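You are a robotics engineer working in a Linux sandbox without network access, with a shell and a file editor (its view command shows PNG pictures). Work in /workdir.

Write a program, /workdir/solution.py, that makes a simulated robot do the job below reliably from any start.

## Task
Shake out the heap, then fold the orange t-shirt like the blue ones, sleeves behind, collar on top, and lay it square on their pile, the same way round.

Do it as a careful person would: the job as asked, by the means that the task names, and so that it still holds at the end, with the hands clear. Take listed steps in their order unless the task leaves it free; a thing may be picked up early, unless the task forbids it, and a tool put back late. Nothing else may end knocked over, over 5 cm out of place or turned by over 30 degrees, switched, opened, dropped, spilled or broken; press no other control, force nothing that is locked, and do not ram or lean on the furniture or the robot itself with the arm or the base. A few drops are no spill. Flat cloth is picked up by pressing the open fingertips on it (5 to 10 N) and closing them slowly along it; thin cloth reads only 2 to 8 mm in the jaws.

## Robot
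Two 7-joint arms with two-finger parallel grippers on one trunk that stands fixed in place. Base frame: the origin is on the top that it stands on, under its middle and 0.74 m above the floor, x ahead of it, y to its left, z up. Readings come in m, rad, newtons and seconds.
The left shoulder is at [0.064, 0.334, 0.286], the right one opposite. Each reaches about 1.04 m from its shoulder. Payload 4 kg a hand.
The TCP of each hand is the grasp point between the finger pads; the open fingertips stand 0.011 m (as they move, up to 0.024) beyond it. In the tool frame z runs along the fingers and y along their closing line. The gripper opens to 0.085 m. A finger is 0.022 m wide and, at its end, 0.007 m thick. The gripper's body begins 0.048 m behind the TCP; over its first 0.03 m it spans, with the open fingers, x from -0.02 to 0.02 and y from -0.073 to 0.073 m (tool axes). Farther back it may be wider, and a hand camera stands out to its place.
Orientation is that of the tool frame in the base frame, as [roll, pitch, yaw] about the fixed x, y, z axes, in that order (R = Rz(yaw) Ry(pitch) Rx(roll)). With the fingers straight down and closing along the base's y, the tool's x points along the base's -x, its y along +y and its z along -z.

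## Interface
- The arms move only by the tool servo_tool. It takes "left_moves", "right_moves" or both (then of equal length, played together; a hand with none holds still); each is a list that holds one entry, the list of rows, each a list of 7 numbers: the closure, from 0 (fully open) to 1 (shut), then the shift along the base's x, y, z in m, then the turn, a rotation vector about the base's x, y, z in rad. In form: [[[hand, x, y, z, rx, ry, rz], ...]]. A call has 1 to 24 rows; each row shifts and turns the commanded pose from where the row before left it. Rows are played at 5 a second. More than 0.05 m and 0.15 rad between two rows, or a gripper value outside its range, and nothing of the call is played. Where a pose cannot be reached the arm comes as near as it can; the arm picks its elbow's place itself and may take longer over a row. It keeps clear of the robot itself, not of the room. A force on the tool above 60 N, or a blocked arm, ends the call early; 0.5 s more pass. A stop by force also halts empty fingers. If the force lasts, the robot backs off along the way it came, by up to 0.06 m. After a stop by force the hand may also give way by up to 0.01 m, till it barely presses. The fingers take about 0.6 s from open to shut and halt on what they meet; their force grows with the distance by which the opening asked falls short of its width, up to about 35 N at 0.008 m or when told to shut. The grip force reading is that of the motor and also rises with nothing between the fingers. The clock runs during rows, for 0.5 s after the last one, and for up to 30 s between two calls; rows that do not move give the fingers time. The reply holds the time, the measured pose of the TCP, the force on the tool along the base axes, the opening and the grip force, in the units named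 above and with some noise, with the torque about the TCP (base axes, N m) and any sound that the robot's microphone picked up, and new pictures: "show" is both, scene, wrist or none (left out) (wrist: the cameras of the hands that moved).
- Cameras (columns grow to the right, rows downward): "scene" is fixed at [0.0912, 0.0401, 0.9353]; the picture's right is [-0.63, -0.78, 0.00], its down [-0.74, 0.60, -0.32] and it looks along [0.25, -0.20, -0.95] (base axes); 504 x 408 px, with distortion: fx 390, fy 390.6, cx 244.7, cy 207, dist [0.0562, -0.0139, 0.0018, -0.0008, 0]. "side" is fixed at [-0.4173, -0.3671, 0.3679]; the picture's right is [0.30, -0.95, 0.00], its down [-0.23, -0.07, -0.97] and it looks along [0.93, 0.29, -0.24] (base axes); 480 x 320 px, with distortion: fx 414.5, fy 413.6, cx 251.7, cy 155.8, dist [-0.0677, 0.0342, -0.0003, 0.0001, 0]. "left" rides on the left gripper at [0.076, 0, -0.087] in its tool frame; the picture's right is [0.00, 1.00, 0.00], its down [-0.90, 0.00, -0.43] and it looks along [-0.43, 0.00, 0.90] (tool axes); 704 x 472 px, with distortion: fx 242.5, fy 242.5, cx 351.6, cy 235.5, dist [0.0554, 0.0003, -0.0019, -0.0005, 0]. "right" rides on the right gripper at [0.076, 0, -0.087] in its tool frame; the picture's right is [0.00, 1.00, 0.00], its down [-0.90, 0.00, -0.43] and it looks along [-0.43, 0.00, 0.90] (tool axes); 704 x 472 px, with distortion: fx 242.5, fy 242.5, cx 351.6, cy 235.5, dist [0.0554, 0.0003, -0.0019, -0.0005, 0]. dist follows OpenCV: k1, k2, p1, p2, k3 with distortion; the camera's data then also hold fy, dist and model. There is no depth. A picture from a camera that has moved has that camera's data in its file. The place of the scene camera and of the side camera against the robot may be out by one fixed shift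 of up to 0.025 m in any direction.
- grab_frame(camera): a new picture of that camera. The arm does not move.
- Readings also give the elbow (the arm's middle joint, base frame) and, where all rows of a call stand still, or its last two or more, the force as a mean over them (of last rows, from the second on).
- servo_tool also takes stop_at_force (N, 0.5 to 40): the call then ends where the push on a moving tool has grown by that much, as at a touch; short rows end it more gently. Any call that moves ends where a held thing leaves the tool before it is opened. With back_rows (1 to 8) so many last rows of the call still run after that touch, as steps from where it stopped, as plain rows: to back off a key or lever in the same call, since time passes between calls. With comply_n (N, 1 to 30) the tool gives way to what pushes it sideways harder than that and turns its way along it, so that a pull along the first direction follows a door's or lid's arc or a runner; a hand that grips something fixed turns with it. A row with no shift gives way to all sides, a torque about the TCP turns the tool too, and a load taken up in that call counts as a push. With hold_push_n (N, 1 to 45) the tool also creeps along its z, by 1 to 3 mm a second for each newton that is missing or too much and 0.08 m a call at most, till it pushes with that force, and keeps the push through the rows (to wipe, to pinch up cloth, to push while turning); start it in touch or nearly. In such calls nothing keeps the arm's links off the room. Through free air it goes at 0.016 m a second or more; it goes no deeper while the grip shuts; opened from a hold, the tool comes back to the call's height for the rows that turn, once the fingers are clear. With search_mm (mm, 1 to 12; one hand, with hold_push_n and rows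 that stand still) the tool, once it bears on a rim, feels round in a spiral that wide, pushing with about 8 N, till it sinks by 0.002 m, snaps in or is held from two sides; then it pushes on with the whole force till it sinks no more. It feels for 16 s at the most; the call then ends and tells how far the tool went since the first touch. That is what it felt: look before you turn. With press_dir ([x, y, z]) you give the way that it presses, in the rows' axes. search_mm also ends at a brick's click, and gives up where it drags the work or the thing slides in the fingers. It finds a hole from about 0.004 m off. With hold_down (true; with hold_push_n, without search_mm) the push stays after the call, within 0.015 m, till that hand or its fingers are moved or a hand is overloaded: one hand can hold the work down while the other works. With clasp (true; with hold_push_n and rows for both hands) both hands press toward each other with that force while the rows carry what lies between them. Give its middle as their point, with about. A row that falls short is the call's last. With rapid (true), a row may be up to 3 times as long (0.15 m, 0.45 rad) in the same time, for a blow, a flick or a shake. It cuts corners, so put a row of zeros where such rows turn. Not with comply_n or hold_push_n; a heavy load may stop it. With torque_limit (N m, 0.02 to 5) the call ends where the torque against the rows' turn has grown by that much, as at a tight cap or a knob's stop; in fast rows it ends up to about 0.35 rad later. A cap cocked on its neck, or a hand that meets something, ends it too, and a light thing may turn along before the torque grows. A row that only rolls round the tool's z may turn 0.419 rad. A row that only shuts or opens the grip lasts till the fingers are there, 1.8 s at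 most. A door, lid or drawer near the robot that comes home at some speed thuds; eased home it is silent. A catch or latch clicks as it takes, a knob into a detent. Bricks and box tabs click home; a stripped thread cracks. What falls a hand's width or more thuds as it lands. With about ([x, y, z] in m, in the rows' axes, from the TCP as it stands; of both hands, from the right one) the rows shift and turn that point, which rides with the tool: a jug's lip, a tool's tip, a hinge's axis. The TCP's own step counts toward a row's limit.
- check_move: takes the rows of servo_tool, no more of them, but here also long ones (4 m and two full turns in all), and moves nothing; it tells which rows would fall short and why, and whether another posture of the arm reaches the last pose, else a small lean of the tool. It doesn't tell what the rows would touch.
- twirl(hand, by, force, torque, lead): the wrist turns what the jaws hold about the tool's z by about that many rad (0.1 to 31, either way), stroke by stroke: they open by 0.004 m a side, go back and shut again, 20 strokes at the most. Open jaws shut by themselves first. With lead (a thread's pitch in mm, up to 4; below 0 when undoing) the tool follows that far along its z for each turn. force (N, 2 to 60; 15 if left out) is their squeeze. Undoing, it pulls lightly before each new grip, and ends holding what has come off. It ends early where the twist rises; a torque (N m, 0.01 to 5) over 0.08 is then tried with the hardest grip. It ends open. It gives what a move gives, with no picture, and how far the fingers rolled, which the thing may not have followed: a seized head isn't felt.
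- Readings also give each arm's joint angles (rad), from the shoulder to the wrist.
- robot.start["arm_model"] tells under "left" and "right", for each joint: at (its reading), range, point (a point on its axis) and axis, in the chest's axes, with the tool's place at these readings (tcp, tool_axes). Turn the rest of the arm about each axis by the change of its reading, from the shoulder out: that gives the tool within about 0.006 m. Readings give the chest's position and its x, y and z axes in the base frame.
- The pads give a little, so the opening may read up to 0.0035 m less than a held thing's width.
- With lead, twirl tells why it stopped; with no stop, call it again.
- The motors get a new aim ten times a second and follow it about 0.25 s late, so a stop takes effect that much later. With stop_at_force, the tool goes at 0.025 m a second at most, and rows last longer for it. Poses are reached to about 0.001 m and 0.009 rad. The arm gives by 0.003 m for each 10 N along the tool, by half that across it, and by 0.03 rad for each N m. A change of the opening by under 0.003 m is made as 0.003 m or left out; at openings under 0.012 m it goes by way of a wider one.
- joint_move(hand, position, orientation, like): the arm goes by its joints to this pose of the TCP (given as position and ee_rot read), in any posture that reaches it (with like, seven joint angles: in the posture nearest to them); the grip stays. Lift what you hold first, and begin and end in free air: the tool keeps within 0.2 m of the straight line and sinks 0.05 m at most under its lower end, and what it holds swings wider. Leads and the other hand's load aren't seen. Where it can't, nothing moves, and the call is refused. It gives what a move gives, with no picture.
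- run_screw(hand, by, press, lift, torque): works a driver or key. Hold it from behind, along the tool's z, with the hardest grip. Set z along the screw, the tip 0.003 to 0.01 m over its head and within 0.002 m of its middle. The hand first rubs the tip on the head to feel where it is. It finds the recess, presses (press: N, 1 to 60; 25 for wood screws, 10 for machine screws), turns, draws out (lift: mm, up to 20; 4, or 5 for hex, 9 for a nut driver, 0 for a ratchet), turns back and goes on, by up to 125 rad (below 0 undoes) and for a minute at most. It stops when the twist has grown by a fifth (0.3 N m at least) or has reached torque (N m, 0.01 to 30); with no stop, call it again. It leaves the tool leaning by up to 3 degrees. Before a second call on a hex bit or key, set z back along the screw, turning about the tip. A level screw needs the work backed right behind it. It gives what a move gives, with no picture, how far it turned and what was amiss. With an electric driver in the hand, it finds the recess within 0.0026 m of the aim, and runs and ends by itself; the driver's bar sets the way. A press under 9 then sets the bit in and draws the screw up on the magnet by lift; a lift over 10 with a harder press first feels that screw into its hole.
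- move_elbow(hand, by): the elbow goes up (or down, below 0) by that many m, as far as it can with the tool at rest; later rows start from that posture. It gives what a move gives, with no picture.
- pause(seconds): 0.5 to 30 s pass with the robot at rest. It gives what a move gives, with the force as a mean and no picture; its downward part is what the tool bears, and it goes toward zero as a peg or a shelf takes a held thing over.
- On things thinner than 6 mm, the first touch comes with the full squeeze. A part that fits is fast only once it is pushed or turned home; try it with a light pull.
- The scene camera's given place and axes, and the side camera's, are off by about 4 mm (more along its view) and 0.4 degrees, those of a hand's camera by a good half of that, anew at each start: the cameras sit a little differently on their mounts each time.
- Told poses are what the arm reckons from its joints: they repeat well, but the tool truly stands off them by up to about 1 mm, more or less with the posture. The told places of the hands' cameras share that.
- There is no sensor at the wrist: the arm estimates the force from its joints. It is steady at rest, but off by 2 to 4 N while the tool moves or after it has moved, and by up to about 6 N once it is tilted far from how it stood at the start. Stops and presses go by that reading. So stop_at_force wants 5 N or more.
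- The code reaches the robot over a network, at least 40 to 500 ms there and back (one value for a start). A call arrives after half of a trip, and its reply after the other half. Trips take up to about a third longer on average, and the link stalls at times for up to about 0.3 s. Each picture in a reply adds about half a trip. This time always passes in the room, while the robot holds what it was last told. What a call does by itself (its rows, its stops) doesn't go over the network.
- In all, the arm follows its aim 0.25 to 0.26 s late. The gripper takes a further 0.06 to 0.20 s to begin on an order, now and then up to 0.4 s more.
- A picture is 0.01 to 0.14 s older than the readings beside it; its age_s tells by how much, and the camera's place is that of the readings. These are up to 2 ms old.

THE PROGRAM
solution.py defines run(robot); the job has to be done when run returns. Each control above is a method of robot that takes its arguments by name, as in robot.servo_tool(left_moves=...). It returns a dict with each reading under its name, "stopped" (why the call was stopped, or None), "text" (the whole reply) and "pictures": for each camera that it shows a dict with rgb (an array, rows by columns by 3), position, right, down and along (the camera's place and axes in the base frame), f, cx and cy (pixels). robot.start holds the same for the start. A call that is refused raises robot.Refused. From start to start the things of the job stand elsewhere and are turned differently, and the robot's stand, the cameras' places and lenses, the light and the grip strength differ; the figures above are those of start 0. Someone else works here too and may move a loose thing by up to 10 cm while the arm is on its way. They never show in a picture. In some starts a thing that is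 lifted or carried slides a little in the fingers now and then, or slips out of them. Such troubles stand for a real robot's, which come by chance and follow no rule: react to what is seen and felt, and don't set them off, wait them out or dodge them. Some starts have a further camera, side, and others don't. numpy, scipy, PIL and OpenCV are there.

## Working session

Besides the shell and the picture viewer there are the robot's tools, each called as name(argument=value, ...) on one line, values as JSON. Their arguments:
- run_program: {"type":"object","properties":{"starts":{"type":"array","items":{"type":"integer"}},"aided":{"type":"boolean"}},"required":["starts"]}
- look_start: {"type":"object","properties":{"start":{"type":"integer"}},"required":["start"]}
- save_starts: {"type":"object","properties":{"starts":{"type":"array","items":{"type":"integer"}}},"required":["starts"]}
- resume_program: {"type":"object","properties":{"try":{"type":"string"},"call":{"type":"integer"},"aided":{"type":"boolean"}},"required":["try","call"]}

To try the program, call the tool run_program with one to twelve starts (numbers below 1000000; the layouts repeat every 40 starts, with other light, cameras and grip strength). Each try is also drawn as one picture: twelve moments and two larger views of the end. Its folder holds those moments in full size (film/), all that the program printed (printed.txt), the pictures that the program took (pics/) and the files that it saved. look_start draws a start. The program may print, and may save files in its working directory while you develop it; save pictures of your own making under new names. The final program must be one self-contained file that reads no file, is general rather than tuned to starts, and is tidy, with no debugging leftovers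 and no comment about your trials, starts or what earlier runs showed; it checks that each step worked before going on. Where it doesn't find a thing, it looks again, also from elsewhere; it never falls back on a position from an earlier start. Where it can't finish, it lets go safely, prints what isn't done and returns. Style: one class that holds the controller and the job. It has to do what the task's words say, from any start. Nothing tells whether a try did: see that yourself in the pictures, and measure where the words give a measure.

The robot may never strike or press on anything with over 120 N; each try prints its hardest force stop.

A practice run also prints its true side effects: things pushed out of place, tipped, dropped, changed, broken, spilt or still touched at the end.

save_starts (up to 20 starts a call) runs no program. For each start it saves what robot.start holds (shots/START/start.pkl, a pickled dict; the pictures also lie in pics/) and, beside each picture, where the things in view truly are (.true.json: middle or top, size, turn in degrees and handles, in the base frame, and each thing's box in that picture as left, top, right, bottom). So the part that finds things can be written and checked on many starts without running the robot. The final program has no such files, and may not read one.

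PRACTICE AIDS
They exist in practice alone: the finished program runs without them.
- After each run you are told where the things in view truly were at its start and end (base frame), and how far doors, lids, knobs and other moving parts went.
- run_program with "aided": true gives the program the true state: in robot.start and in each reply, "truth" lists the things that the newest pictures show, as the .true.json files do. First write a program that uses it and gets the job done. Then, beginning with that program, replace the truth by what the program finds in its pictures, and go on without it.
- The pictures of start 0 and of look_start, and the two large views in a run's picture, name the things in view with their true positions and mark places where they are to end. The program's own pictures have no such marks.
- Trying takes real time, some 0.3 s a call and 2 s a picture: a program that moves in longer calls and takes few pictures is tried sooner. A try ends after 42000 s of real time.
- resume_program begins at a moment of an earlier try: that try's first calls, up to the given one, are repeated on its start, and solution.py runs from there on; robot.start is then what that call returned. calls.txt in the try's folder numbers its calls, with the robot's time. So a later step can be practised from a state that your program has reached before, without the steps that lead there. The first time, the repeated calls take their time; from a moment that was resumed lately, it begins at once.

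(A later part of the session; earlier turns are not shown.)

```bash
cd /workdir; cat dev/p/6_job.py dev/dbg.py
```

```text
    # Spreading the shirt

    @staticmethod
    def tip(cloth, point, inset=0.018, gap=0.05):
        near = cloth.points[norm(cloth.points - point, axis=1) < 0.06]
        out = unit(point - near.mean(0))
        return Spot(point - inset * out, heading(out), False, gap)

    def tips(self, cloth, origin):
        """The points of the shirt that stick out, those farthest from an origin first."""
        points = cloth.outline[cv2.convexHull(cloth.outline.astype(np.float32),
                                              returnPoints=False)[:, 0]]
        found = []
        for point in points[np.argsort(-norm(points - origin, axis=1))]:
            if all(norm(point - other) > 0.05 for other in found):
                found.append(point)
        return found

    def hem_spots(self, cloth, corners):
        along = unit(corners[1] - corners[0])
        out = left_of(along) * np.sign(left_of(along) @ (corners[0] - cloth.points.mean(0)))
        spots = []
        for corner, inward in zip(corners, (along, -along)):
            points = local(corner + 0.024 * inward, out, cloth.points)
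            edge = points[(abs(points[:, 0]) < 0.008) & (abs(points[:, 1]) < 0.06), 1]
            depth = 0.026 - (edge.max() if len(edge) else 0)
            spots.append(Spot(corner + 0.024 * inward - depth * out, heading(out), True, 0.036))
        return spots

    def lays_since(self, holds):
        """The holds used since the last of some kinds."""
        return list(itertools.takewhile(lambda hold: hold not in holds,
                                        (laid.hold for laid in reversed(self.lays))))

    def offers(self, cloth):
        """The ways to take the shirt next, each with a cost for the work that then remains.

        What hangs lowest from any point is a corner or a cuff, and what hangs lowest from
        that lies diagonally opposite. Held by these ends, the shirt opens but for one fold.
        """
        hold, lay = self.last or (None, None)
        held = cloth.points.mean(0) if lay is None else lay.end + 0.3 * bool(hold.span) * lay.drag
        tips = self.tips(cloth, held)[:5]
        for tip in tips:
            shorter = norm(tips[0] - held) - norm(tip - held)
            yield 200 + 300 * shorter, BY_ONE_TIP, [self.tip(cloth, tip, 0.016)]
        if lay is None:
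            return

        first = self.tips(cloth, tips[0])[0]
        ends = first, self.tips(cloth, first)[0]
        used = self.lays_since([BY_ONE_TIP])
        shape = self.recognise(cloth, lay.drag) if hold.span else None
        if shape is None or shape.match > 0.87:
            tries = len(self.lays_since([BY_THE_ENDS]))
            if norm(ends[0] - ends[1]) > 0.475 - 0.008 * max(tries - 3, 0) * (shape is None):
                yield (100 + 40 * used.count(BY_THE_ENDS), BY_THE_ENDS,
                       [self.tip(cloth, end) for end in ends])
        if shape is None:
            return

        face_up = shape.face_up
        if face_up is None:
            face_up = hold == BY_THE_SLEEVES and lay.side < 0
        order = slice(None, None, -1 if face_up else 1)
        if shape.cuffs and shape.match > 0.87:
            yield (45 + 40 * used.count(BY_THE_SLEEVES), BY_THE_SLEEVES,
                   [self.tip(cloth, cuff, 0.022, 0.06) for cuff in shape.cuffs[order]])
        if shape.corners:
            just_held = (hold in (BY_THE_HEM, TO_CHANGE_HANDS)
                         and norm(np.mean(shape.corners, 0) - lay.end) < 0.05)
            if shape.match > (0.84 if just_held else 0.87):
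                clean = hold != BY_THE_ENDS or (shape.match > 0.93 and area(cloth.mask) > 0.098)
                cost = 22 * used.count(BY_THE_HEM) + 70 * (not clean)
                spots = self.hem_spots(cloth, shape.corners[order])
                yield cost, BY_THE_HEM, spots
                yield cost + 30 + 30 * used.count(TO_CHANGE_HANDS), TO_CHANGE_HANDS, spots

    def choose_lay(self, cloth):
        """The cheapest offer and its plan. Setbacks blur the costs, so as not to recur."""
        offers = [(cost + self.random.uniform(0, 10 * self.setbacks), hold, spots)
                  for cost, hold, spots in self.offers(cloth)]
        least, best = np.inf, None
        for cost, hold, spots in sorted(offers, key=lambda offer: offer[0]):
            if cost + 5 < least:
                plan = self.plan_lay(hold, spots)
                if plan.spots and cost + plan.cost < least:
                    least, best = cost + plan.cost, (hold, plan)
        if best is None:
            raise Setback("the shirt lies out of reach")
        return best

    def spread(self):
        """Shake the shirt out and lay it down till it is flat and face down, with room to fold."""
        cloth = self.look()
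        while self.reading["t"] < TIME_LIMIT:
            hold, plan = self.choose_lay(cloth)
            cloth = self.lay(cloth, hold, plan)
            if hold == BY_THE_HEM:
                flat = self.fit_flat(cloth, -plan.choice.drag)
                if self.is_flat(cloth, flat) and self.can_fold(cloth, flat):
                    return cloth, flat
        raise Setback("the shirt does not lie flat")

    def is_flat(self, cloth, flat):
        """Whether the shirt lies face down with both sleeves out, judged less strictly in time."""
        leniency = min(self.lays_since([BY_ONE_TIP]).count(BY_THE_HEM) - 1, 3)
        x = local(flat.hem, flat.ahead, cloth.points)[:, 0]
        return (area(cloth.star) < 0.0003 and flat.share > 0.92 - 0.03 * leniency
                and min(x.max(), -x.min()) > 0.175 - 0.005 * leniency)

    def can_fold(self, cloth, flat):
        plans = [self.plan_side(cloth, flat, side) for side in (1, -1)]
        plans.append(self.plan_stack(flat, 0.072, LENGTH - 0.048, LENGTH))
        return all(plan and plan.spots for plan in plans)

    # Folding

    @staticmethod
    def edge_spot(origin, ahead, point, out, gap=0.036):
        """A spot at an edge, given in axes of its own."""
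        return Spot(place(origin, ahead, point), heading(place(0, ahead, out)), True, gap)

    @staticmethod
    def swing(spots, grasps, targets):
        """Ways that take pinched spots through upright arcs to their targets."""
        shares = np.linspace(0, 1, 9)[1:]
        ways = {}
        for (hand, spot), target in zip(spots.items(), targets):
            grasp, line = grasps[hand], target - spot.point
            ways[hand] = moved(
                np.tile(grasp, (8, 1)),
                grasp[XY] + np.outer(1 - np.cos(np.pi * shares), target - grasp[XY]) / 2,
                grasp[Z] + (0.04 - grasp[Z]) * shares + 0.35 * norm(line) * np.sin(np.pi * shares),
                lean=np.outer(1 - shares, grasp[LEAN]) + 0.3 * np.outer(shares, unit(line)))
        return ways

    def plan_side(self, cloth, flat, side):
        """How to fold in what lies beyond the fold line on one side; None if nothing does."""
        x, y = (local(flat.hem, flat.ahead, cloth.points) * (side, 1)).T
        beyond = x > FOLD_LINE + 0.022
        rows = []
        if np.sum(beyond & (y < 0.2)) > 10:
            rows.append(max(y[beyond].min(), -0.005) + 0.022)
        if np.sum(beyond & (y >= 0.2)) > 10:
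            rows.append(y[np.argmax((x + 0.4 * y) * beyond * (y >= 0.2))] - 0.024)
        if not rows:
            return None
        points = np.array([(x[abs(y - row) < 0.008].max() - 0.026, row) for row in rows])
        points[:, 0] = np.maximum(points[:, 0], FOLD_LINE + 0.005)
        if len(rows) == 2 and rows[1] - rows[0] < 0.13:
            points = points[1:]
        spots = [self.edge_spot(flat.hem, flat.ahead, point * (side, 1), (side, 0))
                 for point in points]
        targets = place(flat.hem, flat.ahead,
                        np.c_[2 * FOLD_LINE - points[:, 0], points[:, 1]] * (side, 1))
        return self.plan(spots, lambda hands: [(0, targets)], self.swing)

    def fold_sides(self, cloth, flat):
        """Fold both sides in, with their sleeves. Returns the strip that is left, and its axes."""
        for side in (1, -1) * 3:
            plan = self.plan_side(cloth, flat, side)
            if plan is None:
                continue
            self.pinch(cloth, plan)
            try:
                self.follow(self.swing(plan.spots, self.at, plan.choice))
                self.release(dict.fromkeys(plan.spots, 0.012 * side * left_of(flat.ahead)), 0.03)
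            except Setback:
                self.let_go(lay_out=False)
            cloth = self.look(place(flat.hem, flat.ahead, [(0, 0), (0, LENGTH)]))
        strip = self.fit_strip(cloth, flat)
        if strip.share < 0.9 or area(cloth.star) > 0.001:
            raise Setback("the sides are not folded in evenly")
        return cloth, strip

    # Stacking

    def stack_path(self, row, neck):
        """The path of the shoulders, pinched at a row of the strip, as it is laid on the pile.

        The hem lands where it leaves just enough cloth to reach the far edge and, from
        there, the near one.
        """
        edge = self.pile.size[1] / 2
        landing, end = neck - 3 * edge - 0.02, edge - (neck - row) + 0.012
        path = [(landing, row + 0.075, 0), (landing, row + 0.045, 0), (-edge - 0.022, row - 0.135, 0),
                (-edge + 0.045, row - 0.17, 0), (end - 0.075, 0.143, -0.1), (end - 0.03, 0.083, -0.2),
                (end, 0.04, -0.3)]
        return np.array(path) + (0, PILE_HEIGHT, 0)

    def stack_ways(self, spots, grasps, choice):
        """Ways that peel the strip off the table, carry it to the pile and lay it down."""
        path, peel = choice
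        span = norm(grasps["left"][XY] - grasps["right"][XY]) + 0.004
        down = self.hang_poses(spots, grasps, Lay(self.pile.centre, -self.pile.collar, 1),
                               span, None, path)
        shares, rises = np.array([(0, 0.06), (0.6, 0.55), (1, 1)]).T
        up = {hand: moved(np.tile(grasp, (3, 1)), grasp[XY] + np.outer(shares, peel),
                          grasp[Z] + rises * (path[0, 1] - grasp[Z]))
              for hand, grasp in grasps.items()}
        over = self.carry({hand: up[hand][-1] for hand in HANDS},
                          {hand: down[hand][0] for hand in HANDS})
        return {hand: np.vstack([up[hand], over[hand][2:-1], down[hand]]) for hand in HANDS}

    def plan_stack(self, strip, column, row, neck):
        spots = [self.edge_spot(strip.hem, strip.ahead, (x, row), (0, 1), 0.054)
                 for x in (-column, column)]
        path = self.stack_path(row, neck)
        choices = [(cost, (path, -peel * strip.ahead)) for cost, peel in ((0, 0.26), (3, 0.18), (7, 0.1))]
        return self.plan(spots, lambda hands: choices, self.stack_ways)

    def stack(self, cloth, strip):
        """Hang the strip from its shoulders and fold it in half as it is laid on the pile."""
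        x, y = local(strip.hem, strip.ahead, cloth.points).T
        column = np.clip(abs(np.percentile(x[y > y.max() - 0.09], (1, 99))).mean() - 0.022,
                         0.066, 0.078)
        row = np.mean([y[abs(x - at) < 0.008].max() for at in (-column, column)]) - 0.038
        self.find_pile(self.pile.centre)
        plan = self.plan_stack(strip, column, row, y.max())
        self.pinch(cloth, plan)
        ways, count = self.stack_ways(plan.spots, self.at, plan.choice), len(plan.choice[0]) - 1
        self.follow({hand: way[:-count] for hand, way in ways.items()}, step=0.04)
        self.raise_elbows()
        self.reading = self.robot.pause(seconds=1.0)
        self.follow({hand: way[-count:] for hand, way in ways.items()}, step=0.033)
        self.leave_stack()

    def leave_stack(self):
        self.release(dict.fromkeys(HANDS, 0.015 * self.pile.collar), gap=0.04)

    def look_at_pile(self):
        corners = np.array([(-0.5, -0.5), (0.5, 0.5)]) * self.pile.size
        return self.look(place(self.pile.centre, self.pile.collar, corners), PILE_HEIGHT + 0.012)

    def is_neat(self, cloth):
        """Whether the shirt covers the pile, print up, with nothing sticking out."""
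        points = local(self.pile.centre, self.pile.collar, cloth.points)
        low, high = np.percentile(points, (1, 99), axis=0)
        misses = np.r_[low + self.pile.size / 2, high - self.pile.size / 2]
        beside = self.blue_mask(cloth.view) & ~grown(cloth.mask, 0.03)
        return (abs(misses).max() < 0.02 and abs(high - low - self.pile.size).max() < 0.022
                and (np.maximum(low - points, points - high) < 0.013).all()
                and area(cloth.star) > 0.001 and area(beside) < 0.0005)

    def take_back(self, cloth):
        """Lay the shirt from the pile back on the table by its shoulders."""
        pile = self.pile
        x, y = local(pile.centre, pile.collar, cloth.points).T
        row = min(y[abs(abs(x) - 0.068) < 0.008].max() - 0.055, 0.052)
        plan = self.plan_lay(BY_THE_SHOULDERS, [
            self.edge_spot(pile.centre, pile.collar, (column, row), (0, 1), 0.042)
            for column in (0.068, -0.068)])
        cloth = self.lay(cloth, BY_THE_SHOULDERS, plan)
        lay, self.last = plan.choice, None
        hem = local(lay.end, lay.drag, cloth.points)[:, 1].min()
        return cloth, Flat(lay.end + hem * lay.drag, lay.drag, 1)

    def do_job(self):
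        if self.pile is None:
            self.survey()
        cloth, flat = self.spread()
        for tries_left in (2, 1, 0):
            self.stack(*self.fold_sides(cloth, flat))
            cloth = self.look_at_pile()
            if self.is_neat(cloth):
                return
            if not tries_left or self.reading["t"] > TIME_LIMIT:
                raise Setback("the shirt does not lie square on the pile")
            cloth, flat = self.take_back(cloth)

    def work(self):
        """Do the job, starting over after a setback for as long as there is time."""
        while True:
            try:
                self.do_job()
                break
            except (Setback, self.robot.Refused, ValueError) as setback:
                self.let_go()
                self.setbacks += 1
                if self.reading["t"] > TIME_LIMIT or self.setbacks > 20:
                    print(f"The shirt is not neatly folded on the pile: {setback}.")
                    break
        self.play({hand: [moved(here, z=max(here[Z], 0.25))] for hand, here in self.at.items()})


def run(robot):
    ShirtFolder(robot).work()


import time, pickle, traceback
CAP = 6000
MOCK = False
class Stop(Exception): pass
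class Spy:
    def __init__(s, robot, owner): s.robot, s.owner, s.start, s.Refused, s.n = robot, owner, robot.start, robot.Refused, 0
    def __getattr__(s, k):
        def call(**kw):
            s.n += 1
            o = s.owner
            try: r = getattr(s.robot, k)(**kw)
            except s.Refused as e: o.log("    REFUSED", k, str(e)[:200]); o.hist.append((k, kw, {})); raise
            o.hist.append((k, kw, {a: b for a, b in r.items() if a != "pictures"}))
            for t in r.get("truth") or []:
                if "orange" in t["name"]: o.truth = t
            if r.get("stopped"): o.log("    stopped:", r["stopped"][:90], [r[h + "_force"] for h in HANDS])
            m = re.search(r"(left|right) hand out of reach.*", r.get("text", ""))
            if m: o.log("    short row:", m[1], m[0][m[0].index("(row"):][:110], r[m[1] + "_joint angles"])
            if k == "move_elbow": o.log("    move_elbow", kw["hand"], o.reading[kw["hand"] + "_joint angles"], o.reading[kw["hand"] + "_elbow"], "->", r[kw["hand"] + "_joint angles"], r[kw["hand"] + "_elbow"], round(r["t"] - o.reading["t"], 1))
            if k == "joint_move": o.log("    joint_move", kw["hand"], np.round(kw["like"], 2), r[kw["hand"] + "_joint angles"])
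            if k == "grab_frame": o.pic = r["pictures"][kw["camera"]]["rgb"]
            return r
        return call
def px(p): i = (np.asarray(p) - GRID[0, 0]) / CELL; return (int(699 - i[1]), int(499 - i[0]))
class Dbg(ShirtFolder):
    def __init__(s, robot):
        s.f = open("log.txt", "w"); s.t0 = time.time(); s.hist = []; s.n = 0; s.truth = None; s.tag = "heap"; s.im = None; s.raw = robot; s.stacks = 0
        super().__init__(Spy(robot, s))
    def log(s, *a): print(*a, file=s.f, flush=True)
    def say(s, tag):
        L = s.reading
        s.log(f"[{L['t']:.0f}s {time.time()-s.t0:.0f} #{s.robot.n}] {tag}", *[f"{h[0]} {np.round(L[h+'_position'],3).tolist()} F{L[h+'_force']} w{L[h+'_grip_width']}" for h in HANDS])
    def save(s, bgr, tag):
        s.n += 1; s.file = f"m{s.n:02d}_{tag}.png"; cv2.imwrite(s.file, bgr)
    def snap(s, tag):
        if MOCK: s.raw.shot(tag); s.save(s.raw.film[-1], "s" + tag); return
        cam = "side" if "side" in s.robot.start["pictures"] else "scene"
        s.save(s.robot.grab_frame(camera=cam)["pictures"][cam]["rgb"][..., ::-1], "s" + tag)
    def play(s, ways, **kw):
        goal = {h: np.array(w[-1]) for h, w in ways.items()}
        r = super().play(ways, **kw)
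        for h in goal:
            m = s.measured(h); e = norm(m[XYZ] - goal[h][XYZ]); a = (rotation(m) * rotation(goal[h]).inv()).magnitude()
            if not r and (e > .007 or a > .08): s.log("    SHORT", h, round(e, 3), round(a, 2), goal[h].round(2), s.reading[h + "_joint angles"])
        return r
    def route(s, ways, start=None, fixed_end=False):
        r = super().route(ways, start, fixed_end)
        if start is None and not fixed_end and r[0] > 12: s.log("    route cost", round(r[0], 1))
        return r
    def look(s, expected=None, height=None):
        c = super().look(expected, height); s.say("looked " + s.tag)
        s.im = c.view.rgb[::-1, ::-1, ::-1].copy(); s.save(s.im, s.tag); s.top = s.file
        t = s.truth
        if t: s.log("   truth", {k: np.round(t[k], 3).tolist() for k in ("own_corners", "neck", "lies_open", "top_z") if k in t}, "area", round(area(c.mask), 3), "star", round(area(c.star), 4))
        pickle.dump(s.hist, open("hist.pkl", "wb"))
        if time.time() - s.t0 > CAP + {"side": 600, "end": 1500}.get(s.tag, 0): raise Stop
        return c
    def survey(s):
        super().survey(); s.say("surveyed"); s.log("   table", round(area(s.edge_distance > 0), 3))
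        np.save("edge.npy", s.edge_distance.astype("f2"))
    def find_pile(s, near):
        r = super().find_pile(near)
        if s.pile: s.log("   pile", s.pile.centre.round(3), np.degrees(heading(s.pile.collar)).round(1), s.pile.size.round(3), r)
        return r
    def plan(s, spots, choices, ways):
        t = time.time(); p = super().plan(spots, choices, ways)
        s.log(f"   plan {p.cost:.1f} ({time.time()-t:.1f}s)", [q.point.round(3).tolist() for q in spots], p.spots and {h[0]: p.grasps[h][:6].round(2).tolist() for h in p.spots}, (p.choice.end.round(2).tolist(), int(np.degrees(heading(p.choice.drag))), int(p.choice.side)) if isinstance(p.choice, Lay) else "")
        return p
    def pinch(s, cloth, plan):
        if plan.spots and s.im is not None:
            for h, q in plan.spots.items():
                g = plan.grasps[h]; m = g[XY] + s.sweep(q, g); j = left_of(towards(g[YAW])) * q.gap / 2
                cv2.line(s.im, px(m - j), px(m + j), (0, 0, 255) if h == "left" else (255, 0, 0), 1)
            cv2.imwrite(s.top, s.im)
        super().pinch(cloth, plan); s.say("pinched")
    def still_there(s, cloth, hand, point):
        r = super().still_there(cloth, hand, point)
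        if not r: s.log("    ALARM"); s.save(s.view(hand).rgb[::-1, ::-1, ::-1], "moved")
        return r
    def stretch(s, limit):
        a = norm(s.at["left"][XY] - s.at["right"][XY]); r = super().stretch(limit); s.say(f"stretched {a:.3f} -> {r:.3f}"); return r
    def offers(s, cloth):
        o = list(super().offers(cloth)); s.log("   offers", [(NAME[h], round(c)) for c, h, _ in o], "diameter", round(cdist(cloth.outline, cloth.outline).max(), 3)); return o
    def lay(s, cloth, hold, plan):
        s.tag = NAME[hold]; s.log("  LAY", s.tag, round(plan.cost, 1), (plan.choice.end.round(2).tolist(), int(np.degrees(heading(plan.choice.drag))), int(plan.choice.side)))
        return super().lay(cloth, hold, plan)
    def recognise(s, cloth, drag):
        r = super().recognise(cloth, drag); s.log("   shape", round(float(r.match), 2), r.face_up, "corners", r.corners is not None, "cuffs", r.cuffs is not None); return r
    def fit_flat(s, cloth, collar):
        r = super().fit_flat(cloth, collar); x = local(r.hem, r.ahead, cloth.points)[:, 0]
        s.log("   flat", r.hem.round(3), np.degrees(heading(r.ahead)).round(1), round(r.share, 2), round(x.min(), 3), round(x.max(), 3)); return r
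    def fit_strip(s, cloth, flat):
        r = super().fit_strip(cloth, flat); q = local(r.hem, r.ahead, cloth.points)
        s.log("   strip", r.hem.round(3), np.degrees(heading(r.ahead)).round(1), round(r.share, 2), q.min(0).round(3), q.max(0).round(3), [round(np.ptp(q[abs(q[:, 1] - y) < .004, 0]), 3) for y in (.03, .12, .21, .3, .35) if y < q[:, 1].max()]); return r
    def can_fold(s, *a): r = super().can_fold(*a); s.log("   can fold", r); return r
    def fold_sides(s, *a): s.tag = "side"; return super().fold_sides(*a)
    def stack(s, *a): s.tag = "end"; s.stacks += 1; return super().stack(*a)
    def wrists(s, tag):
        for h in HANDS: s.save(s.robot.grab_frame(camera=h)["pictures"][h]["rgb"][..., ::-1], "w" + tag + h[0])
    def follow(s, ways, step=0.047):
        if s.tag != "end" or step != .033: return super().follow(ways, step)
        s.log("   path", {h: local(s.pile.centre, s.pile.collar, w[:, XY]).round(3).tolist() for h, w in ways.items()})
        s.snap("hang"); s.wrists("hang"); s.say("hang"); s.hem()
        super().follow({h: w[:2] for h, w in ways.items()}, step); s.snap("mid"); s.wrists("mid"); s.say("mid"); s.hem()
        super().follow({h: w[2:] for h, w in ways.items()}, step); s.snap("down"); s.say("down"); s.hem()
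    def hem(s):
        if s.truth: P = np.array(s.truth["own_corners"] + [s.truth["neck"]]); s.log("   on pile", np.c_[local(s.pile.centre, s.pile.collar, P[:, :2]), P[:, 2]].round(3).tolist(), s.truth["top_z"])
    def leave_stack(s):
        iron = (s.stacks + int(abs(s.robot.start["left_position"][1]) * 1e4)) % 2; s.log("   iron", iron)
        if not iron: return super().leave_stack()
        steps = ((0, .001, .011), (.001, .002, .022), (.002, .002, .022), (.015, .002, .022), (.03, .002, .022), (.045, .004, .022), (.055, .02, .03), (.06, .06, .04), (.06, .1, .04))
        s.play({h: [moved(s.at[h], s.at[h][XY] + d * s.pile.collar, s.at[h][Z] + z, gap=g) for d, z, g in steps] for h in HANDS})
    def is_neat(s, cloth):
        r = super().is_neat(cloth); q = local(s.pile.centre, s.pile.collar, cloth.points); s.hem(); s.snap("end")
        s.log("STACK", "OK" if r else "BAD", np.percentile(q, (0, 1, 99, 100), axis=0).round(3).T.tolist())
        if time.time() - s.t0 > CAP - 900 or s.stacks >= 3: raise Stop
        return False
    def do_job(s):
        try: super().do_job()
        except Setback as e: s.say("SETBACK " + str(e)[:80]); s.tag = "again"; raise
        except Stop: raise
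        except Exception: s.log(traceback.format_exc()); s.tag = "again"; raise
NAME = {BY_ONE_TIP: "rope", BY_THE_ENDS: "diam", BY_THE_SLEEVES: "sleeves", BY_THE_HEM: "flat", TO_CHANGE_HANDS: "swap", BY_THE_SHOULDERS: "back"}
def run(robot):
    e = Dbg(robot)
    try: e.work()
    except Stop: pass
    except Exception: e.log(traceback.format_exc()); print("error")
    pickle.dump(e.hist, open("hist.pkl", "wb")); e.say("end")
```

```bash
cd /workdir; sleep 120; cat /tmp/m32.txt /tmp/m20.txt; cut -c1-230 runs/mock_start32/log.txt; echo ------; cut -c1-230 runs/mock_start20/log.txt; cat dev/x5.py
```

```text
    joint_move right [-0.3   0.26  0.    1.61  0.    1.27 -2.8 ] [-0.298, 0.264, 0.001, 1.615, 0.002, 1.265, -2.797]
    joint_move left [0.18 0.07 0.   1.51 0.   1.56 0.  ] [0.176, 0.073, 0.002, 1.507, -0.0, 1.562, 0.004]
   pile [0.426 0.242] 174.0 [0.196 0.236] True
[26s 7 #11] surveyed l [0.399, 0.269, 0.393] F[0.6, -0.9, 0.6] w0.085 r [0.36, -0.5, 0.33] F[-0.6, 0.6, 0.3] w0.085
   table 0.708
    joint_move left [-0.52  0.09  0.    1.69  0.    1.36  0.52] [-0.518, 0.089, 0.002, 1.691, 0.0, 1.362, 0.519]
    joint_move right [0.62 0.17 0.   1.17 0.   1.8  0.  ] [0.618, 0.172, 0.001, 1.167, -0.0, 1.803, 0.004]
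[44s 7 #16] looked heap l [0.36, 0.5, 0.33] F[-0.1, -0.3, -1.4] w0.085 r [0.368, -0.11, 0.463] F[-0.9, 1.2, -0.6] w0.085
   truth {'own_corners': [[0.312, -0.144, 0.002], [0.331, -0.172, 0.012], [0.337, -0.216, 0.002], [0.368, -0.073, 0.002]], 'neck': [0.431, -0.176, 0.011], 'lies_open': 0.25, 'top_z': 0.084} area 0.036 star 0.0001
   offers [('rope', 200), ('rope', 202), ('rope', 208), ('rope', 209), ('rope', 212)] diameter 0.287
   plan 0.3 (4.1s) [[0.486, -0.178]] {'r': [0.49, -0.18, 0.03, -0.51, 0.0, -0.0]} ([0.33, -0.01], 105, 1)
  LAY rope 0.3 ([0.33, -0.01], 105, 1)
[55s 15 #22] pinched l [0.36, 0.5, 0.33] F[-0.9, -0.6, 0.5] w0.085 r [0.486, -0.178, 0.026] F[-0.5, 1.5, 1.8] w0.005
[74s 40 #30] looked rope l [0.36, 0.5, 0.33] F[1.3, -1.6, 0.9] w0.085 r [0.381, -0.226, 0.463] F[0.5, 0.4, -1.1] w0.085
   truth {'own_corners': [[0.436, -0.379, 0.002], [0.303, -0.361, 0.002], [0.393, -0.132, 0.011], [0.38, -0.144, 0.002]], 'neck': [0.373, -0.044, 0.002], 'lies_open': 0.46, 'top_z': 0.035} area 0.067 star 0.0
   offers [('rope', 200), ('rope', 210), ('rope', 214), ('rope', 221), ('rope', 227)] diameter 0.406
   plan 0.3 (0.1s) [[0.426, -0.364]] {'r': [0.43, -0.36, 0.03, -1.04, 0.0, -0.0]} ([0.31, 0.07], 105, 1)
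  LAY rope 0.3 ([0.31, 0.07], 105, 1)
    joint_move right [-0.09  0.28  0.    1.94  0.    0.92 -0.94] [-0.096, 0.282, 0.001, 1.939, -0.0, 0.921, -0.939]
[92s 42 #37] pinched l [0.36, 0.5, 0.33] F[-0.4, 1.3, 0.5] w0.085 r [0.426, -0.364, 0.026] F[1.1, 1.8, 2.0] w0.005
    move_elbow right [0.919, 0.779, -0.409, 1.397, 0.462, 1.308, -0.18] [0.24294664647202835, -0.09998889120927323, 0.5868587186664922] -> [1.15, 0.734, 0.011, 1.409, 0.193, 1.238, 0.037] [0.17999107915593388, -0.07471135625088715
    joint_move right [ 0.55  0.12  0.    1.23  0.    1.79 -0.51] [0.544, 0.119, 0.001, 1.23, -0.0, 1.792, -0.502]
[120s 59 #47] looked rope l [0.36, 0.5, 0.33] F[-0.1, -1.0, 0.2] w0.085 r [0.365, -0.145, 0.463] F[-0.1, 1.1, 1.9] w0.085
   truth {'own_corners': [[0.284, 0.075, 0.002], [0.368, -0.157, 0.002], [0.346, -0.402, 0.002], [0.42, -0.222, 0.006]], 'neck': [0.457, -0.28, 0.002], 'lies_open': 0.52, 'top_z': 0.041} area 0.076 star 0.0014
   offers [('rope', 200), ('rope', 217), ('rope', 233), ('rope', 239), ('rope', 302), ('diam', 100)] diameter 0.489
   plan 0.3 (7.9s) [[0.285, 0.056], [0.321, -0.396]] {'l': [0.29, 0.06, 0.03, 1.63, -0.0, 0.0], 'r': [0.32, -0.4, 0.03, -1.76, -0.0, -0.0]} ([0.2, -0.3], -135, -1)
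  LAY diam 0.3 ([0.2, -0.3], -135, -1)
    joint_move left [ 0.78  0.18  0.    2.08  0.    0.88 -2.41] [0.78, 0.179, 0.001, 2.082, -0.0, 0.881, -2.407]
    joint_move right [-0.42  0.11  0.    2.16  0.    0.86 -1.34] [-0.422, 0.112, 0.002, 2.166, -0.0, 0.863, -1.334]
[146s 70 #56] pinched l [0.285, 0.056, 0.026] F[0.6, 0.2, 1.0] w0.005 r [0.321, -0.396, 0.026] F[0.5, -0.3, 1.8] w0.005
[151s 73 #58] stretched 0.454 -> 0.466 l [0.24, 0.07, 0.35] F[3.7, -2.7, 0.9] w0.005 r [0.57, -0.26, 0.35] F[-2.2, 1.7, 0.2] w0.005
    joint_move right [ 0.47 -0.13  0.    1.47  0.    1.79  0.51] [0.469, -0.127, 0.003, 1.475, 0.0, 1.793, 0.512]
[170s 81 #65] looked diam l [0.36, 0.5, 0.33] F[-0.7, -1.1, 1.3] w0.085 r [0.286, -0.215, 0.463] F[0.4, -1.2, -0.8] w0.085
   truth {'own_corners': [[0.016, -0.131, 0.012], [0.294, -0.157, 0.002], [0.385, -0.476, 0.002], [0.307, -0.24, 0.01]], 'neck': [0.39, -0.302, 0.002], 'lies_open': 0.52, 'top_z': 0.029} area 0.076 star 0.0032
   shape 0.91 True corners False cuffs False
   offers [('rope', 200), ('rope', 207), ('rope', 214), ('rope', 216), ('rope', 232), ('diam', 140)] diameter 0.504
   plan 0.4 (0.1s) [[0.025, -0.148], [0.368, -0.465]] {'l': [0.03, -0.15, 0.03, -0.58, 0.0, -0.0], 'r': [0.37, -0.47, 0.03, -0.49, 0.0, -0.0]} ([0.22, -0.27], -127, -1)
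  LAY diam 0.4 ([0.22, -0.27], -127, -1)
    joint_move left [ 1.65  0.41  0.    1.74  0.    0.99 -1.07] [1.649, 0.407, 0.0, 1.745, -0.0, 0.99, -1.067]
    joint_move right [-0.54  0.27  0.    1.96  0.    0.91  0.05] [-0.545, 0.266, 0.001, 1.962, 0.0, 0.913, 0.05]
[197s 83 #74] pinched l [0.025, -0.148, 0.026] F[-0.3, 0.0, 1.9] w0.005 r [0.368, -0.466, 0.026] F[0.1, 0.8, 0.8] w0.005
[201s 90 #76] stretched 0.468 -> 0.480 l [0.202, 0.108, 0.35] F[5.1, -1.5, 0.5] w0.005 r [0.583, -0.184, 0.35] F[-3.7, 2.6, 1.5] w0.005
    joint_move left [-0.52  0.09  0.    1.69  0.    1.36  0.52] [-0.518, 0.089, 0.002, 1.691, -0.0, 1.362, 0.52]
    joint_move right [ 0.6  -0.07  0.    1.42  0.    1.79  0.51] [0.598, -0.068, 0.002, 1.424, 0.0, 1.785, 0.511]
[228s 103 #84] looked diam l [0.36, 0.5, 0.33] F[0.8, 0.6, 1.1] w0.085 r [0.29, -0.173, 0.463] F[0.5, 0.8, 1.4] w0.085
   truth {'own_corners': [[0.017, -0.118, 0.009], [0.289, -0.116, 0.002], [0.416, -0.424, 0.002], [0.31, -0.172, 0.051]], 'neck': [0.404, -0.26, 0.002], 'lies_open': 0.53, 'top_z': 0.056} area 0.077 star 0.0032
   shape 0.92 True corners False cuffs False
   offers [('rope', 200), ('rope', 207), ('rope', 217), ('rope', 233), ('rope', 234), ('diam', 180)] diameter 0.501
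   plan 0.3 (0.1s) [[0.029, -0.132], [0.397, -0.417]] {'l': [0.03, -0.13, 0.03, -0.61, 0.0, -0.0], 'r': [0.4, -0.42, 0.03, -0.38, 0.0, -0.0]} ([0.23, -0.24], -165, -1)
  LAY diam 0.3 ([0.23, -0.24], -165, -1)
    joint_move left [ 1.65  0.38  0.    1.8   0.    0.97 -1.04] [1.644, 0.375, 0.001, 1.796, -0.0, 0.97, -1.032]
    joint_move right [-0.39  0.28  0.    1.95  0.    0.92  0.  ] [-0.389, 0.275, 0.001, 1.949, 0.0, 0.917, 0.006]
[255s 106 #93] pinched l [0.029, -0.132, 0.026] F[1.5, -1.4, 1.6] w0.005 r [0.397, -0.417, 0.026] F[0.4, -0.3, 0.8] w0.005
[260s 114 #95] stretched 0.466 -> 0.478 l [0.45, 0.07, 0.35] F[-0.1, -3.0, 0.4] w0.005 r [0.574, -0.392, 0.35] F[-1.8, 4.5, 0.0] w0.005
    joint_move left [-0.52  0.09  0.    1.69  0.    1.36  0.52] [-0.518, 0.089, 0.002, 1.691, -0.0, 1.362, 0.52]
    joint_move right [ 0.41  0.02  0.    1.34  0.    1.78 -0.  ] [0.406, 0.017, 0.002, 1.341, 0.0, 1.783, 0.004]
[286s 125 #103] looked diam l [0.36, 0.5, 0.33] F[1.5, -1.0, 1.0] w0.085 r [0.349, -0.205, 0.463] F[-0.1, 0.6, 0.3] w0.085
   truth {'own_corners': [[0.171, 0.005, 0.002], [0.387, -0.157, 0.002], [0.31, -0.466, 0.015], [0.437, -0.209, 0.044]], 'neck': [0.386, -0.35, 0.002], 'lies_open': 0.53, 'top_z': 0.044} area 0.078 star 0.0032
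   shape 0.95 True corners False cuffs False
   offers [('rope', 200), ('rope', 204), ('rope', 205), ('rope', 221), ('rope', 235), ('diam', 220)] diameter 0.492
   plan 0.3 (0.0s) [[0.418, -0.179]] {'r': [0.42, -0.18, 0.03, 0.18, 0.0, 0.0]} ([0.44, 0.07], 90, 1)
  LAY rope 0.3 ([0.44, 0.07], 90, 1)
[297s 127 #109] pinched l [0.36, 0.5, 0.33] F[1.4, 0.1, -0.3] w0.085 r [0.418, -0.179, 0.026] F[-1.0, -0.5, 1.2] w0.005
[315s 145 #116] looked rope l [0.36, 0.5, 0.33] F[-0.5, 1.7, 0.4] w0.085 r [0.436, -0.152, 0.463] F[0.2, -0.1, 0.9] w0.085
   truth {'own_corners': [[0.449, -0.129, 0.002], [0.423, -0.35, 0.002], [0.591, -0.327, 0.002], [0.451, 0.111, 0.009]], 'neck': [0.507, -0.111, 0.002], 'lies_open': 0.55, 'top_z': 0.048} area 0.08 star 0.0032
   offers [('rope', 200), ('rope', 201), ('rope', 222), ('rope', 238), ('rope', 240)] diameter 0.468
   plan 0.4 (0.0s) [[0.58, -0.31]] {'r': [0.58, -0.31, 0.03, 2.12, -0.0, 0.0]} ([0.38, 0.0], 97, 1)
  LAY rope 0.4 ([0.38, 0.0], 97, 1)
[326s 146 #122] pinched l [0.36, 0.5, 0.33] F[-0.5, -0.1, 0.0] w0.085 r [0.58, -0.31, 0.026] F[-0.4, 0.0, 1.8] w0.005
------
    joint_move right [-0.62  0.16  0.    1.53  0.    1.46 -2.52] [-0.62, 0.156, 0.001, 1.534, -0.001, 1.454, -2.519]
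    joint_move left [ 0.64  0.33  0.    1.18  0.    1.63 -0.  ] [0.637, 0.331, 0.001, 1.179, -0.0, 1.631, 0.003]
   pile [0.44  0.029] 144.0 [0.196 0.236] True
[26s 6 #11] surveyed l [0.422, 0.061, 0.393] F[-0.1, 1.1, 0.0] w0.085 r [0.36, -0.5, 0.33] F[-1.2, -0.6, 1.1] w0.085
   table 0.59
    joint_move left [-0.52  0.09  0.    1.69  0.    1.36  0.52] [-0.518, 0.089, 0.002, 1.691, -0.0, 1.362, 0.52]
    joint_move right [ 1.08 -0.33  0.    1.61  0.    1.86  0.  ] [1.077, -0.331, 0.004, 1.615, 0.001, 1.857, 0.005]
[44s 7 #16] looked heap l [0.36, 0.5, 0.33] F[0.0, 0.2, -0.4] w0.085 r [0.138, -0.185, 0.463] F[0.2, -0.7, -0.5] w0.085
   truth {'own_corners': [[0.276, -0.176, 0.002], [0.145, -0.145, 0.002], [0.177, -0.227, 0.002], [0.244, -0.237, 0.002]], 'neck': [0.22, -0.145, 0.004], 'lies_open': 0.25, 'top_z': 0.05} area 0.037 star 0.0
   offers [('rope', 200), ('rope', 201), ('rope', 201), ('rope', 202), ('rope', 203)] diameter 0.246
   plan 2.4 (4.0s) [[0.258, -0.176]] {'r': [0.26, -0.18, 0.03, -0.15, 0.12, -0.02]} ([0.36, -0.25], -59, 1)
  LAY rope 2.4 ([0.36, -0.25], -59, 1)
[55s 15 #22] pinched l [0.36, 0.5, 0.33] F[-0.3, 0.4, 0.8] w0.085 r [0.261, -0.176, 0.026] F[0.0, -0.5, 2.5] w0.005
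[72s 44 #29] looked rope l [0.36, 0.5, 0.33] F[0.8, -1.6, 0.0] w0.085 r [0.246, -0.063, 0.463] F[-0.7, 0.3, 0.2] w0.085
   truth {'own_corners': [[0.338, -0.254, 0.002], [0.303, 0.008, 0.015], [0.215, -0.146, 0.002], [0.221, -0.102, 0.008]], 'neck': [0.31, -0.22, 0.006], 'lies_open': 0.32, 'top_z': 0.046} area 0.048 star 0.0001
   offers [('rope', 200), ('rope', 213), ('rope', 215), ('rope', 223), ('rope', 232)] diameter 0.305
   plan 2.4 (0.1s) [[0.201, -0.006]] {'r': [0.2, -0.01, 0.03, 2.29, -0.0, 0.0]} ([0.39, -0.22], -52, 1)
  LAY rope 2.4 ([0.39, -0.22], -52, 1)
    joint_move right [1.16 0.25 0.   1.98 0.   0.91 1.13] [1.158, 0.253, 0.001, 1.981, -0.0, 0.907, 1.135]
[91s 47 #36] pinched l [0.36, 0.5, 0.33] F[0.3, 0.8, -1.4] w0.085 r [0.201, -0.006, 0.026] F[1.8, -0.5, 1.3] w0.005
    joint_move left [1.08 0.29 0.   1.01 0.   1.84 1.51] [1.073, 0.292, 0.001, 1.008, -0.0, 1.841, 1.513]
    joint_move right [-0.52  0.09  0.    1.69  0.    1.36  0.52] [-0.518, 0.089, 0.002, 1.692, -0.0, 1.362, 0.519]
[125s 75 #46] looked rope l [0.262, -0.043, 0.463] F[0.9, 0.6, 0.1] w0.085 r [0.36, -0.5, 0.33] F[0.7, 1.3, 0.6] w0.085
   truth {'own_corners': [[0.194, -0.018, 0.006], [0.366, -0.14, 0.002], [0.396, -0.13, 0.002], [0.196, 0.014, 0.002]], 'neck': [0.258, -0.037, 0.02], 'lies_open': 0.28, 'top_z': 0.057} area 0.042 star 0.0029
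   offers [('rope', 200), ('rope', 202), ('rope', 227), ('rope', 229), ('rope', 243)] diameter 0.334
   plan 3.0 (0.2s) [[0.197, -0.004]] {'r': [0.2, -0.0, 0.03, 1.78, -0.0, 0.0]} ([0.33, -0.27], -67, 1)
  LAY rope 3.0 ([0.33, -0.27], -67, 1)
    joint_move right [1.17 0.25 0.   1.98 0.   0.91 0.6 ] [1.17, 0.254, 0.001, 1.979, -0.0, 0.908, 0.607]
[144s 80 #53] pinched l [0.36, 0.5, 0.33] F[0.9, -0.5, -0.2] w0.085 r [0.197, -0.004, 0.026] F[-1.1, -0.2, 2.7] w0.005
    move_elbow right [0.363, 0.344, 0.601, 2.237, -0.575, 0.89, 0.286] [0.19839482685144155, -0.2844445771925401, 0.6805043868125272] -> [-0.016, 0.312, 0.121, 2.224, -0.417, 0.807, 0.085] [0.19002249844893024, -0.3375127262944818
    joint_move left [-0.52  0.09  0.    1.69  0.    1.36  0.52] [-0.518, 0.089, 0.002, 1.691, -0.0, 1.362, 0.52]
    joint_move right [ 0.97  0.03  0.    1.33  0.    1.78 -0.51] [0.969, 0.028, 0.002, 1.331, 0.0, 1.783, -0.502]
[179s 101 #64] looked rope l [0.36, 0.5, 0.33] F[-0.3, -0.2, -0.1] w0.085 r [0.24, -0.067, 0.463] F[0.7, 1.3, -0.4] w0.085
   truth {'own_corners': [[0.104, -0.106, 0.002], [0.189, 0.049, 0.002], [0.095, 0.093, 0.002], [0.311, -0.286, 0.025]], 'neck': [0.173, -0.134, 0.007], 'lies_open': 0.45, 'top_z': 0.045} area 0.066 star 0.003
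   offers [('rope', 200), ('rope', 207), ('rope', 208), ('rope', 223), ('rope', 246)] diameter 0.434
   plan 3.7 (0.2s) [[0.112, 0.084]] {'r': [0.11, 0.09, 0.03, -1.0, -0.06, 0.1]} ([0.42, -0.2], -45, 1)
  LAY rope 3.7 ([0.42, -0.2], -45, 1)
[190s 104 #70] pinched l [0.36, 0.5, 0.33] F[-1.1, -1.6, 0.9] w0.085 r [0.111, 0.086, 0.026] F[-0.7, 0.0, 2.1] w0.005
[208s 114 #77] looked rope l [0.36, 0.5, 0.33] F[0.2, -1.0, 0.8] w0.085 r [0.266, -0.052, 0.463] F[0.8, -1.0, -1.1] w0.085
   truth {'own_corners': [[0.158, 0.173, 0.002], [0.194, -0.024, 0.018], [0.443, -0.221, 0.009], [0.062, 0.002, 0.011]], 'neck': [0.207, -0.172, 0.002], 'lies_open': 0.52, 'top_z': 0.054} area 0.075 star 0.0
   offers [('rope', 200), ('rope', 213), ('rope', 215), ('rope', 234), ('rope', 247), ('diam', 100)] diameter 0.486
   plan 9.3 (5.3s) [[0.426, -0.213], [0.174, 0.161]] {'r': [0.43, -0.21, 0.03, -0.81, 0.0, -0.0], 'l': [0.18, 0.16, 0.03, -0.83, 0.16, -0.18]} ([0.38, 0.0], 0, -1)
  LAY diam 9.3 ([0.38, 0.0], 0, -1)
    joint_move right [ 0.18  0.29  0.    1.92  0.    0.93 -1.  ] [0.179, 0.291, 0.001, 1.926, -0.0, 0.925, -0.992]
    joint_move left [0.82 0.04 0.   2.29 0.   1.06 0.02] [0.813, 0.036, 0.003, 2.29, 0.006, 1.055, 0.02]
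[234s 122 #86] pinched l [0.178, 0.157, 0.027] F[-0.2, -0.6, 4.8] w0.005 r [0.426, -0.213, 0.026] F[-0.8, -0.1, 2.1] w0.005
    move_elbow right [0.393, -0.412, -0.412, 2.0, -0.158, 1.707, -1.774] [-0.09575322134880736, -0.4008451609947866, 0.6701890403109148] -> [1.062, -0.359, -0.052, 2.01, -0.077, 1.665, -2.118] [-0.007524184863028555, -0.4620653704
[242s 127 #91] stretched 0.445 -> 0.480 l [0.086, 0.244, 0.35] F[0.4, -6.6, 0.4] w0.005 r [0.086, -0.236, 0.35] F[0.1, 6.1, -1.1] w0.005
    joint_move left [ 1.05  0.17  0.    1.17  0.    1.8  -1.01] [1.047, 0.166, 0.001, 1.174, -0.0, 1.801, -1.005]
    joint_move right [-0.52  0.09  0.    1.69  0.    1.36  0.52] [-0.518, 0.089, 0.002, 1.692, -0.0, 1.362, 0.519]
[268s 133 #99] looked diam l [0.247, 0.004, 0.463] F[-1.4, -0.0, 0.3] w0.085 r [0.36, -0.5, 0.33] F[0.4, 1.9, -0.8] w0.085
   truth {'own_corners': [[0.371, 0.246, 0.002], [0.241, 0.038, 0.056], [0.417, -0.223, 0.002], [0.117, 0.097, 0.002]], 'neck': [0.231, -0.117, 0.002], 'lies_open': 0.56, 'top_z': 0.063} area 0.079 star 0.0
   shape 0.89 None corners False cuffs True
   offers [('rope', 200), ('rope', 210), ('rope', 216), ('rope', 231), ('rope', 245), ('sleeves', 45)] diameter 0.468
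   plan 8.5 (2.1s) [[0.402, -0.204], [0.138, 0.085]] {'r': [0.4, -0.2, 0.03, -1.0, 0.0, -0.0], 'l': [0.14, 0.08, 0.03, -0.41, 0.11, -0.05]} ([0.28, -0.12], -75, 1)
  LAY sleeves 8.5 ([0.28, -0.12], -75, 1)
[279s 137 #106] pinched l [0.14, 0.084, 0.026] F[0.9, -1.1, 4.0] w0.005 r [0.402, -0.204, 0.026] F[1.1, 0.5, 2.3] w0.005
[285s 142 #108] stretched 0.389 -> 0.401 l [0.004, 0.133, 0.38] F[4.4, -0.3, -0.9] w0.005 r [0.39, 0.237, 0.38] F[-4.8, -2.3, 0.1] w0.005
    move_elbow left [1.181, 0.649, -0.41, 1.614, 0.215, 0.834, -1.902] [0.1613048574226678, 0.09895995004301439, 0.6224727889460608] -> [1.445, 0.605, 0.01, 1.626, -0.131, 0.826, -1.613] [0.09539412649359513, 0.0933170110751667, 0
    move_elbow right [0.024, 0.61, -0.632, 1.613, 0.2, 1.004, -0.405] [0.29813246133711085, -0.33080316798824055, 0.6326646689870735] -> [0.441, 0.52, 0.028, 1.63, -0.227, 1.01, -0.031] [0.2514381877959441, -0.24558734340391764, 0
    joint_move right [-0.52  0.09  0.    1.69  0.    1.36  0.52] [-0.518, 0.089, 0.002, 1.692, -0.0, 1.362, 0.519]
[306s 148 #117] looked sleeves l [0.242, 0.015, 0.463] F[-0.3, -0.2, -0.0] w0.085 r [0.36, -0.5, 0.33] F[0.3, 0.5, 0.3] w0.085
   truth {'own_corners': [[0.045, 0.141, 0.002], [0.196, -0.054, 0.008], [0.495, -0.062, 0.044], [0.065, -0.195, 0.002]], 'neck': [0.307, -0.177, 0.002], 'lies_open': 0.7, 'top_z': 0.068} area 0.1 star 0.0
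   shape 0.8 True corners False cuffs True
   offers [('rope', 200), ('rope', 203), ('rope', 263), ('rope', 276), ('rope', 281)] diameter 0.489
   plan 4.2 (0.3s) [[0.064, 0.133]] {'l': [0.07, 0.13, 0.03, -4.01, 0.16, -0.18]} ([0.36, 0.26], 59, 1)
  LAY rope 4.2 ([0.36, 0.26], 59, 1)
    joint_move left [1.36 0.08 0.   2.24 0.   1.03 2.64] [1.348, 0.077, -0.008, 2.244, -0.13, 1.036, 2.727]
import sys,time; sys.path.insert(0,'/workdir/dev')
import mock; from mock import Mock, os
S=int(sys.argv[1]); mode=sys.argv[2] if len(sys.argv)>2 else ''
G={}; exec(open('/workdir/dev/core.py').read()+open('/workdir/dev/dbg.py').read().replace('MOCK = False','MOCK = True'),G)
class Proxy:
    def __init__(s,m): s.m=m; s.start=m.start; s.Refused=m.Refused; s.film=m.film; s.shot=m.shot
    def __getattr__(s,k): return lambda **kw: getattr(s.m,k)(**kw)
d=f'/workdir/runs/mock_start{S}'; os.system(f'rm -rf {d}'); os.makedirs(d); os.chdir(d)
m=Mock(S,bend=.018); t=time.time(); G['run'](Proxy(m))
open('log.txt','a').write('\n'.join(map(str,m.notes))+f'\nmingap {m.mingap} t {m.t} real {time.time()-t}\n')
```

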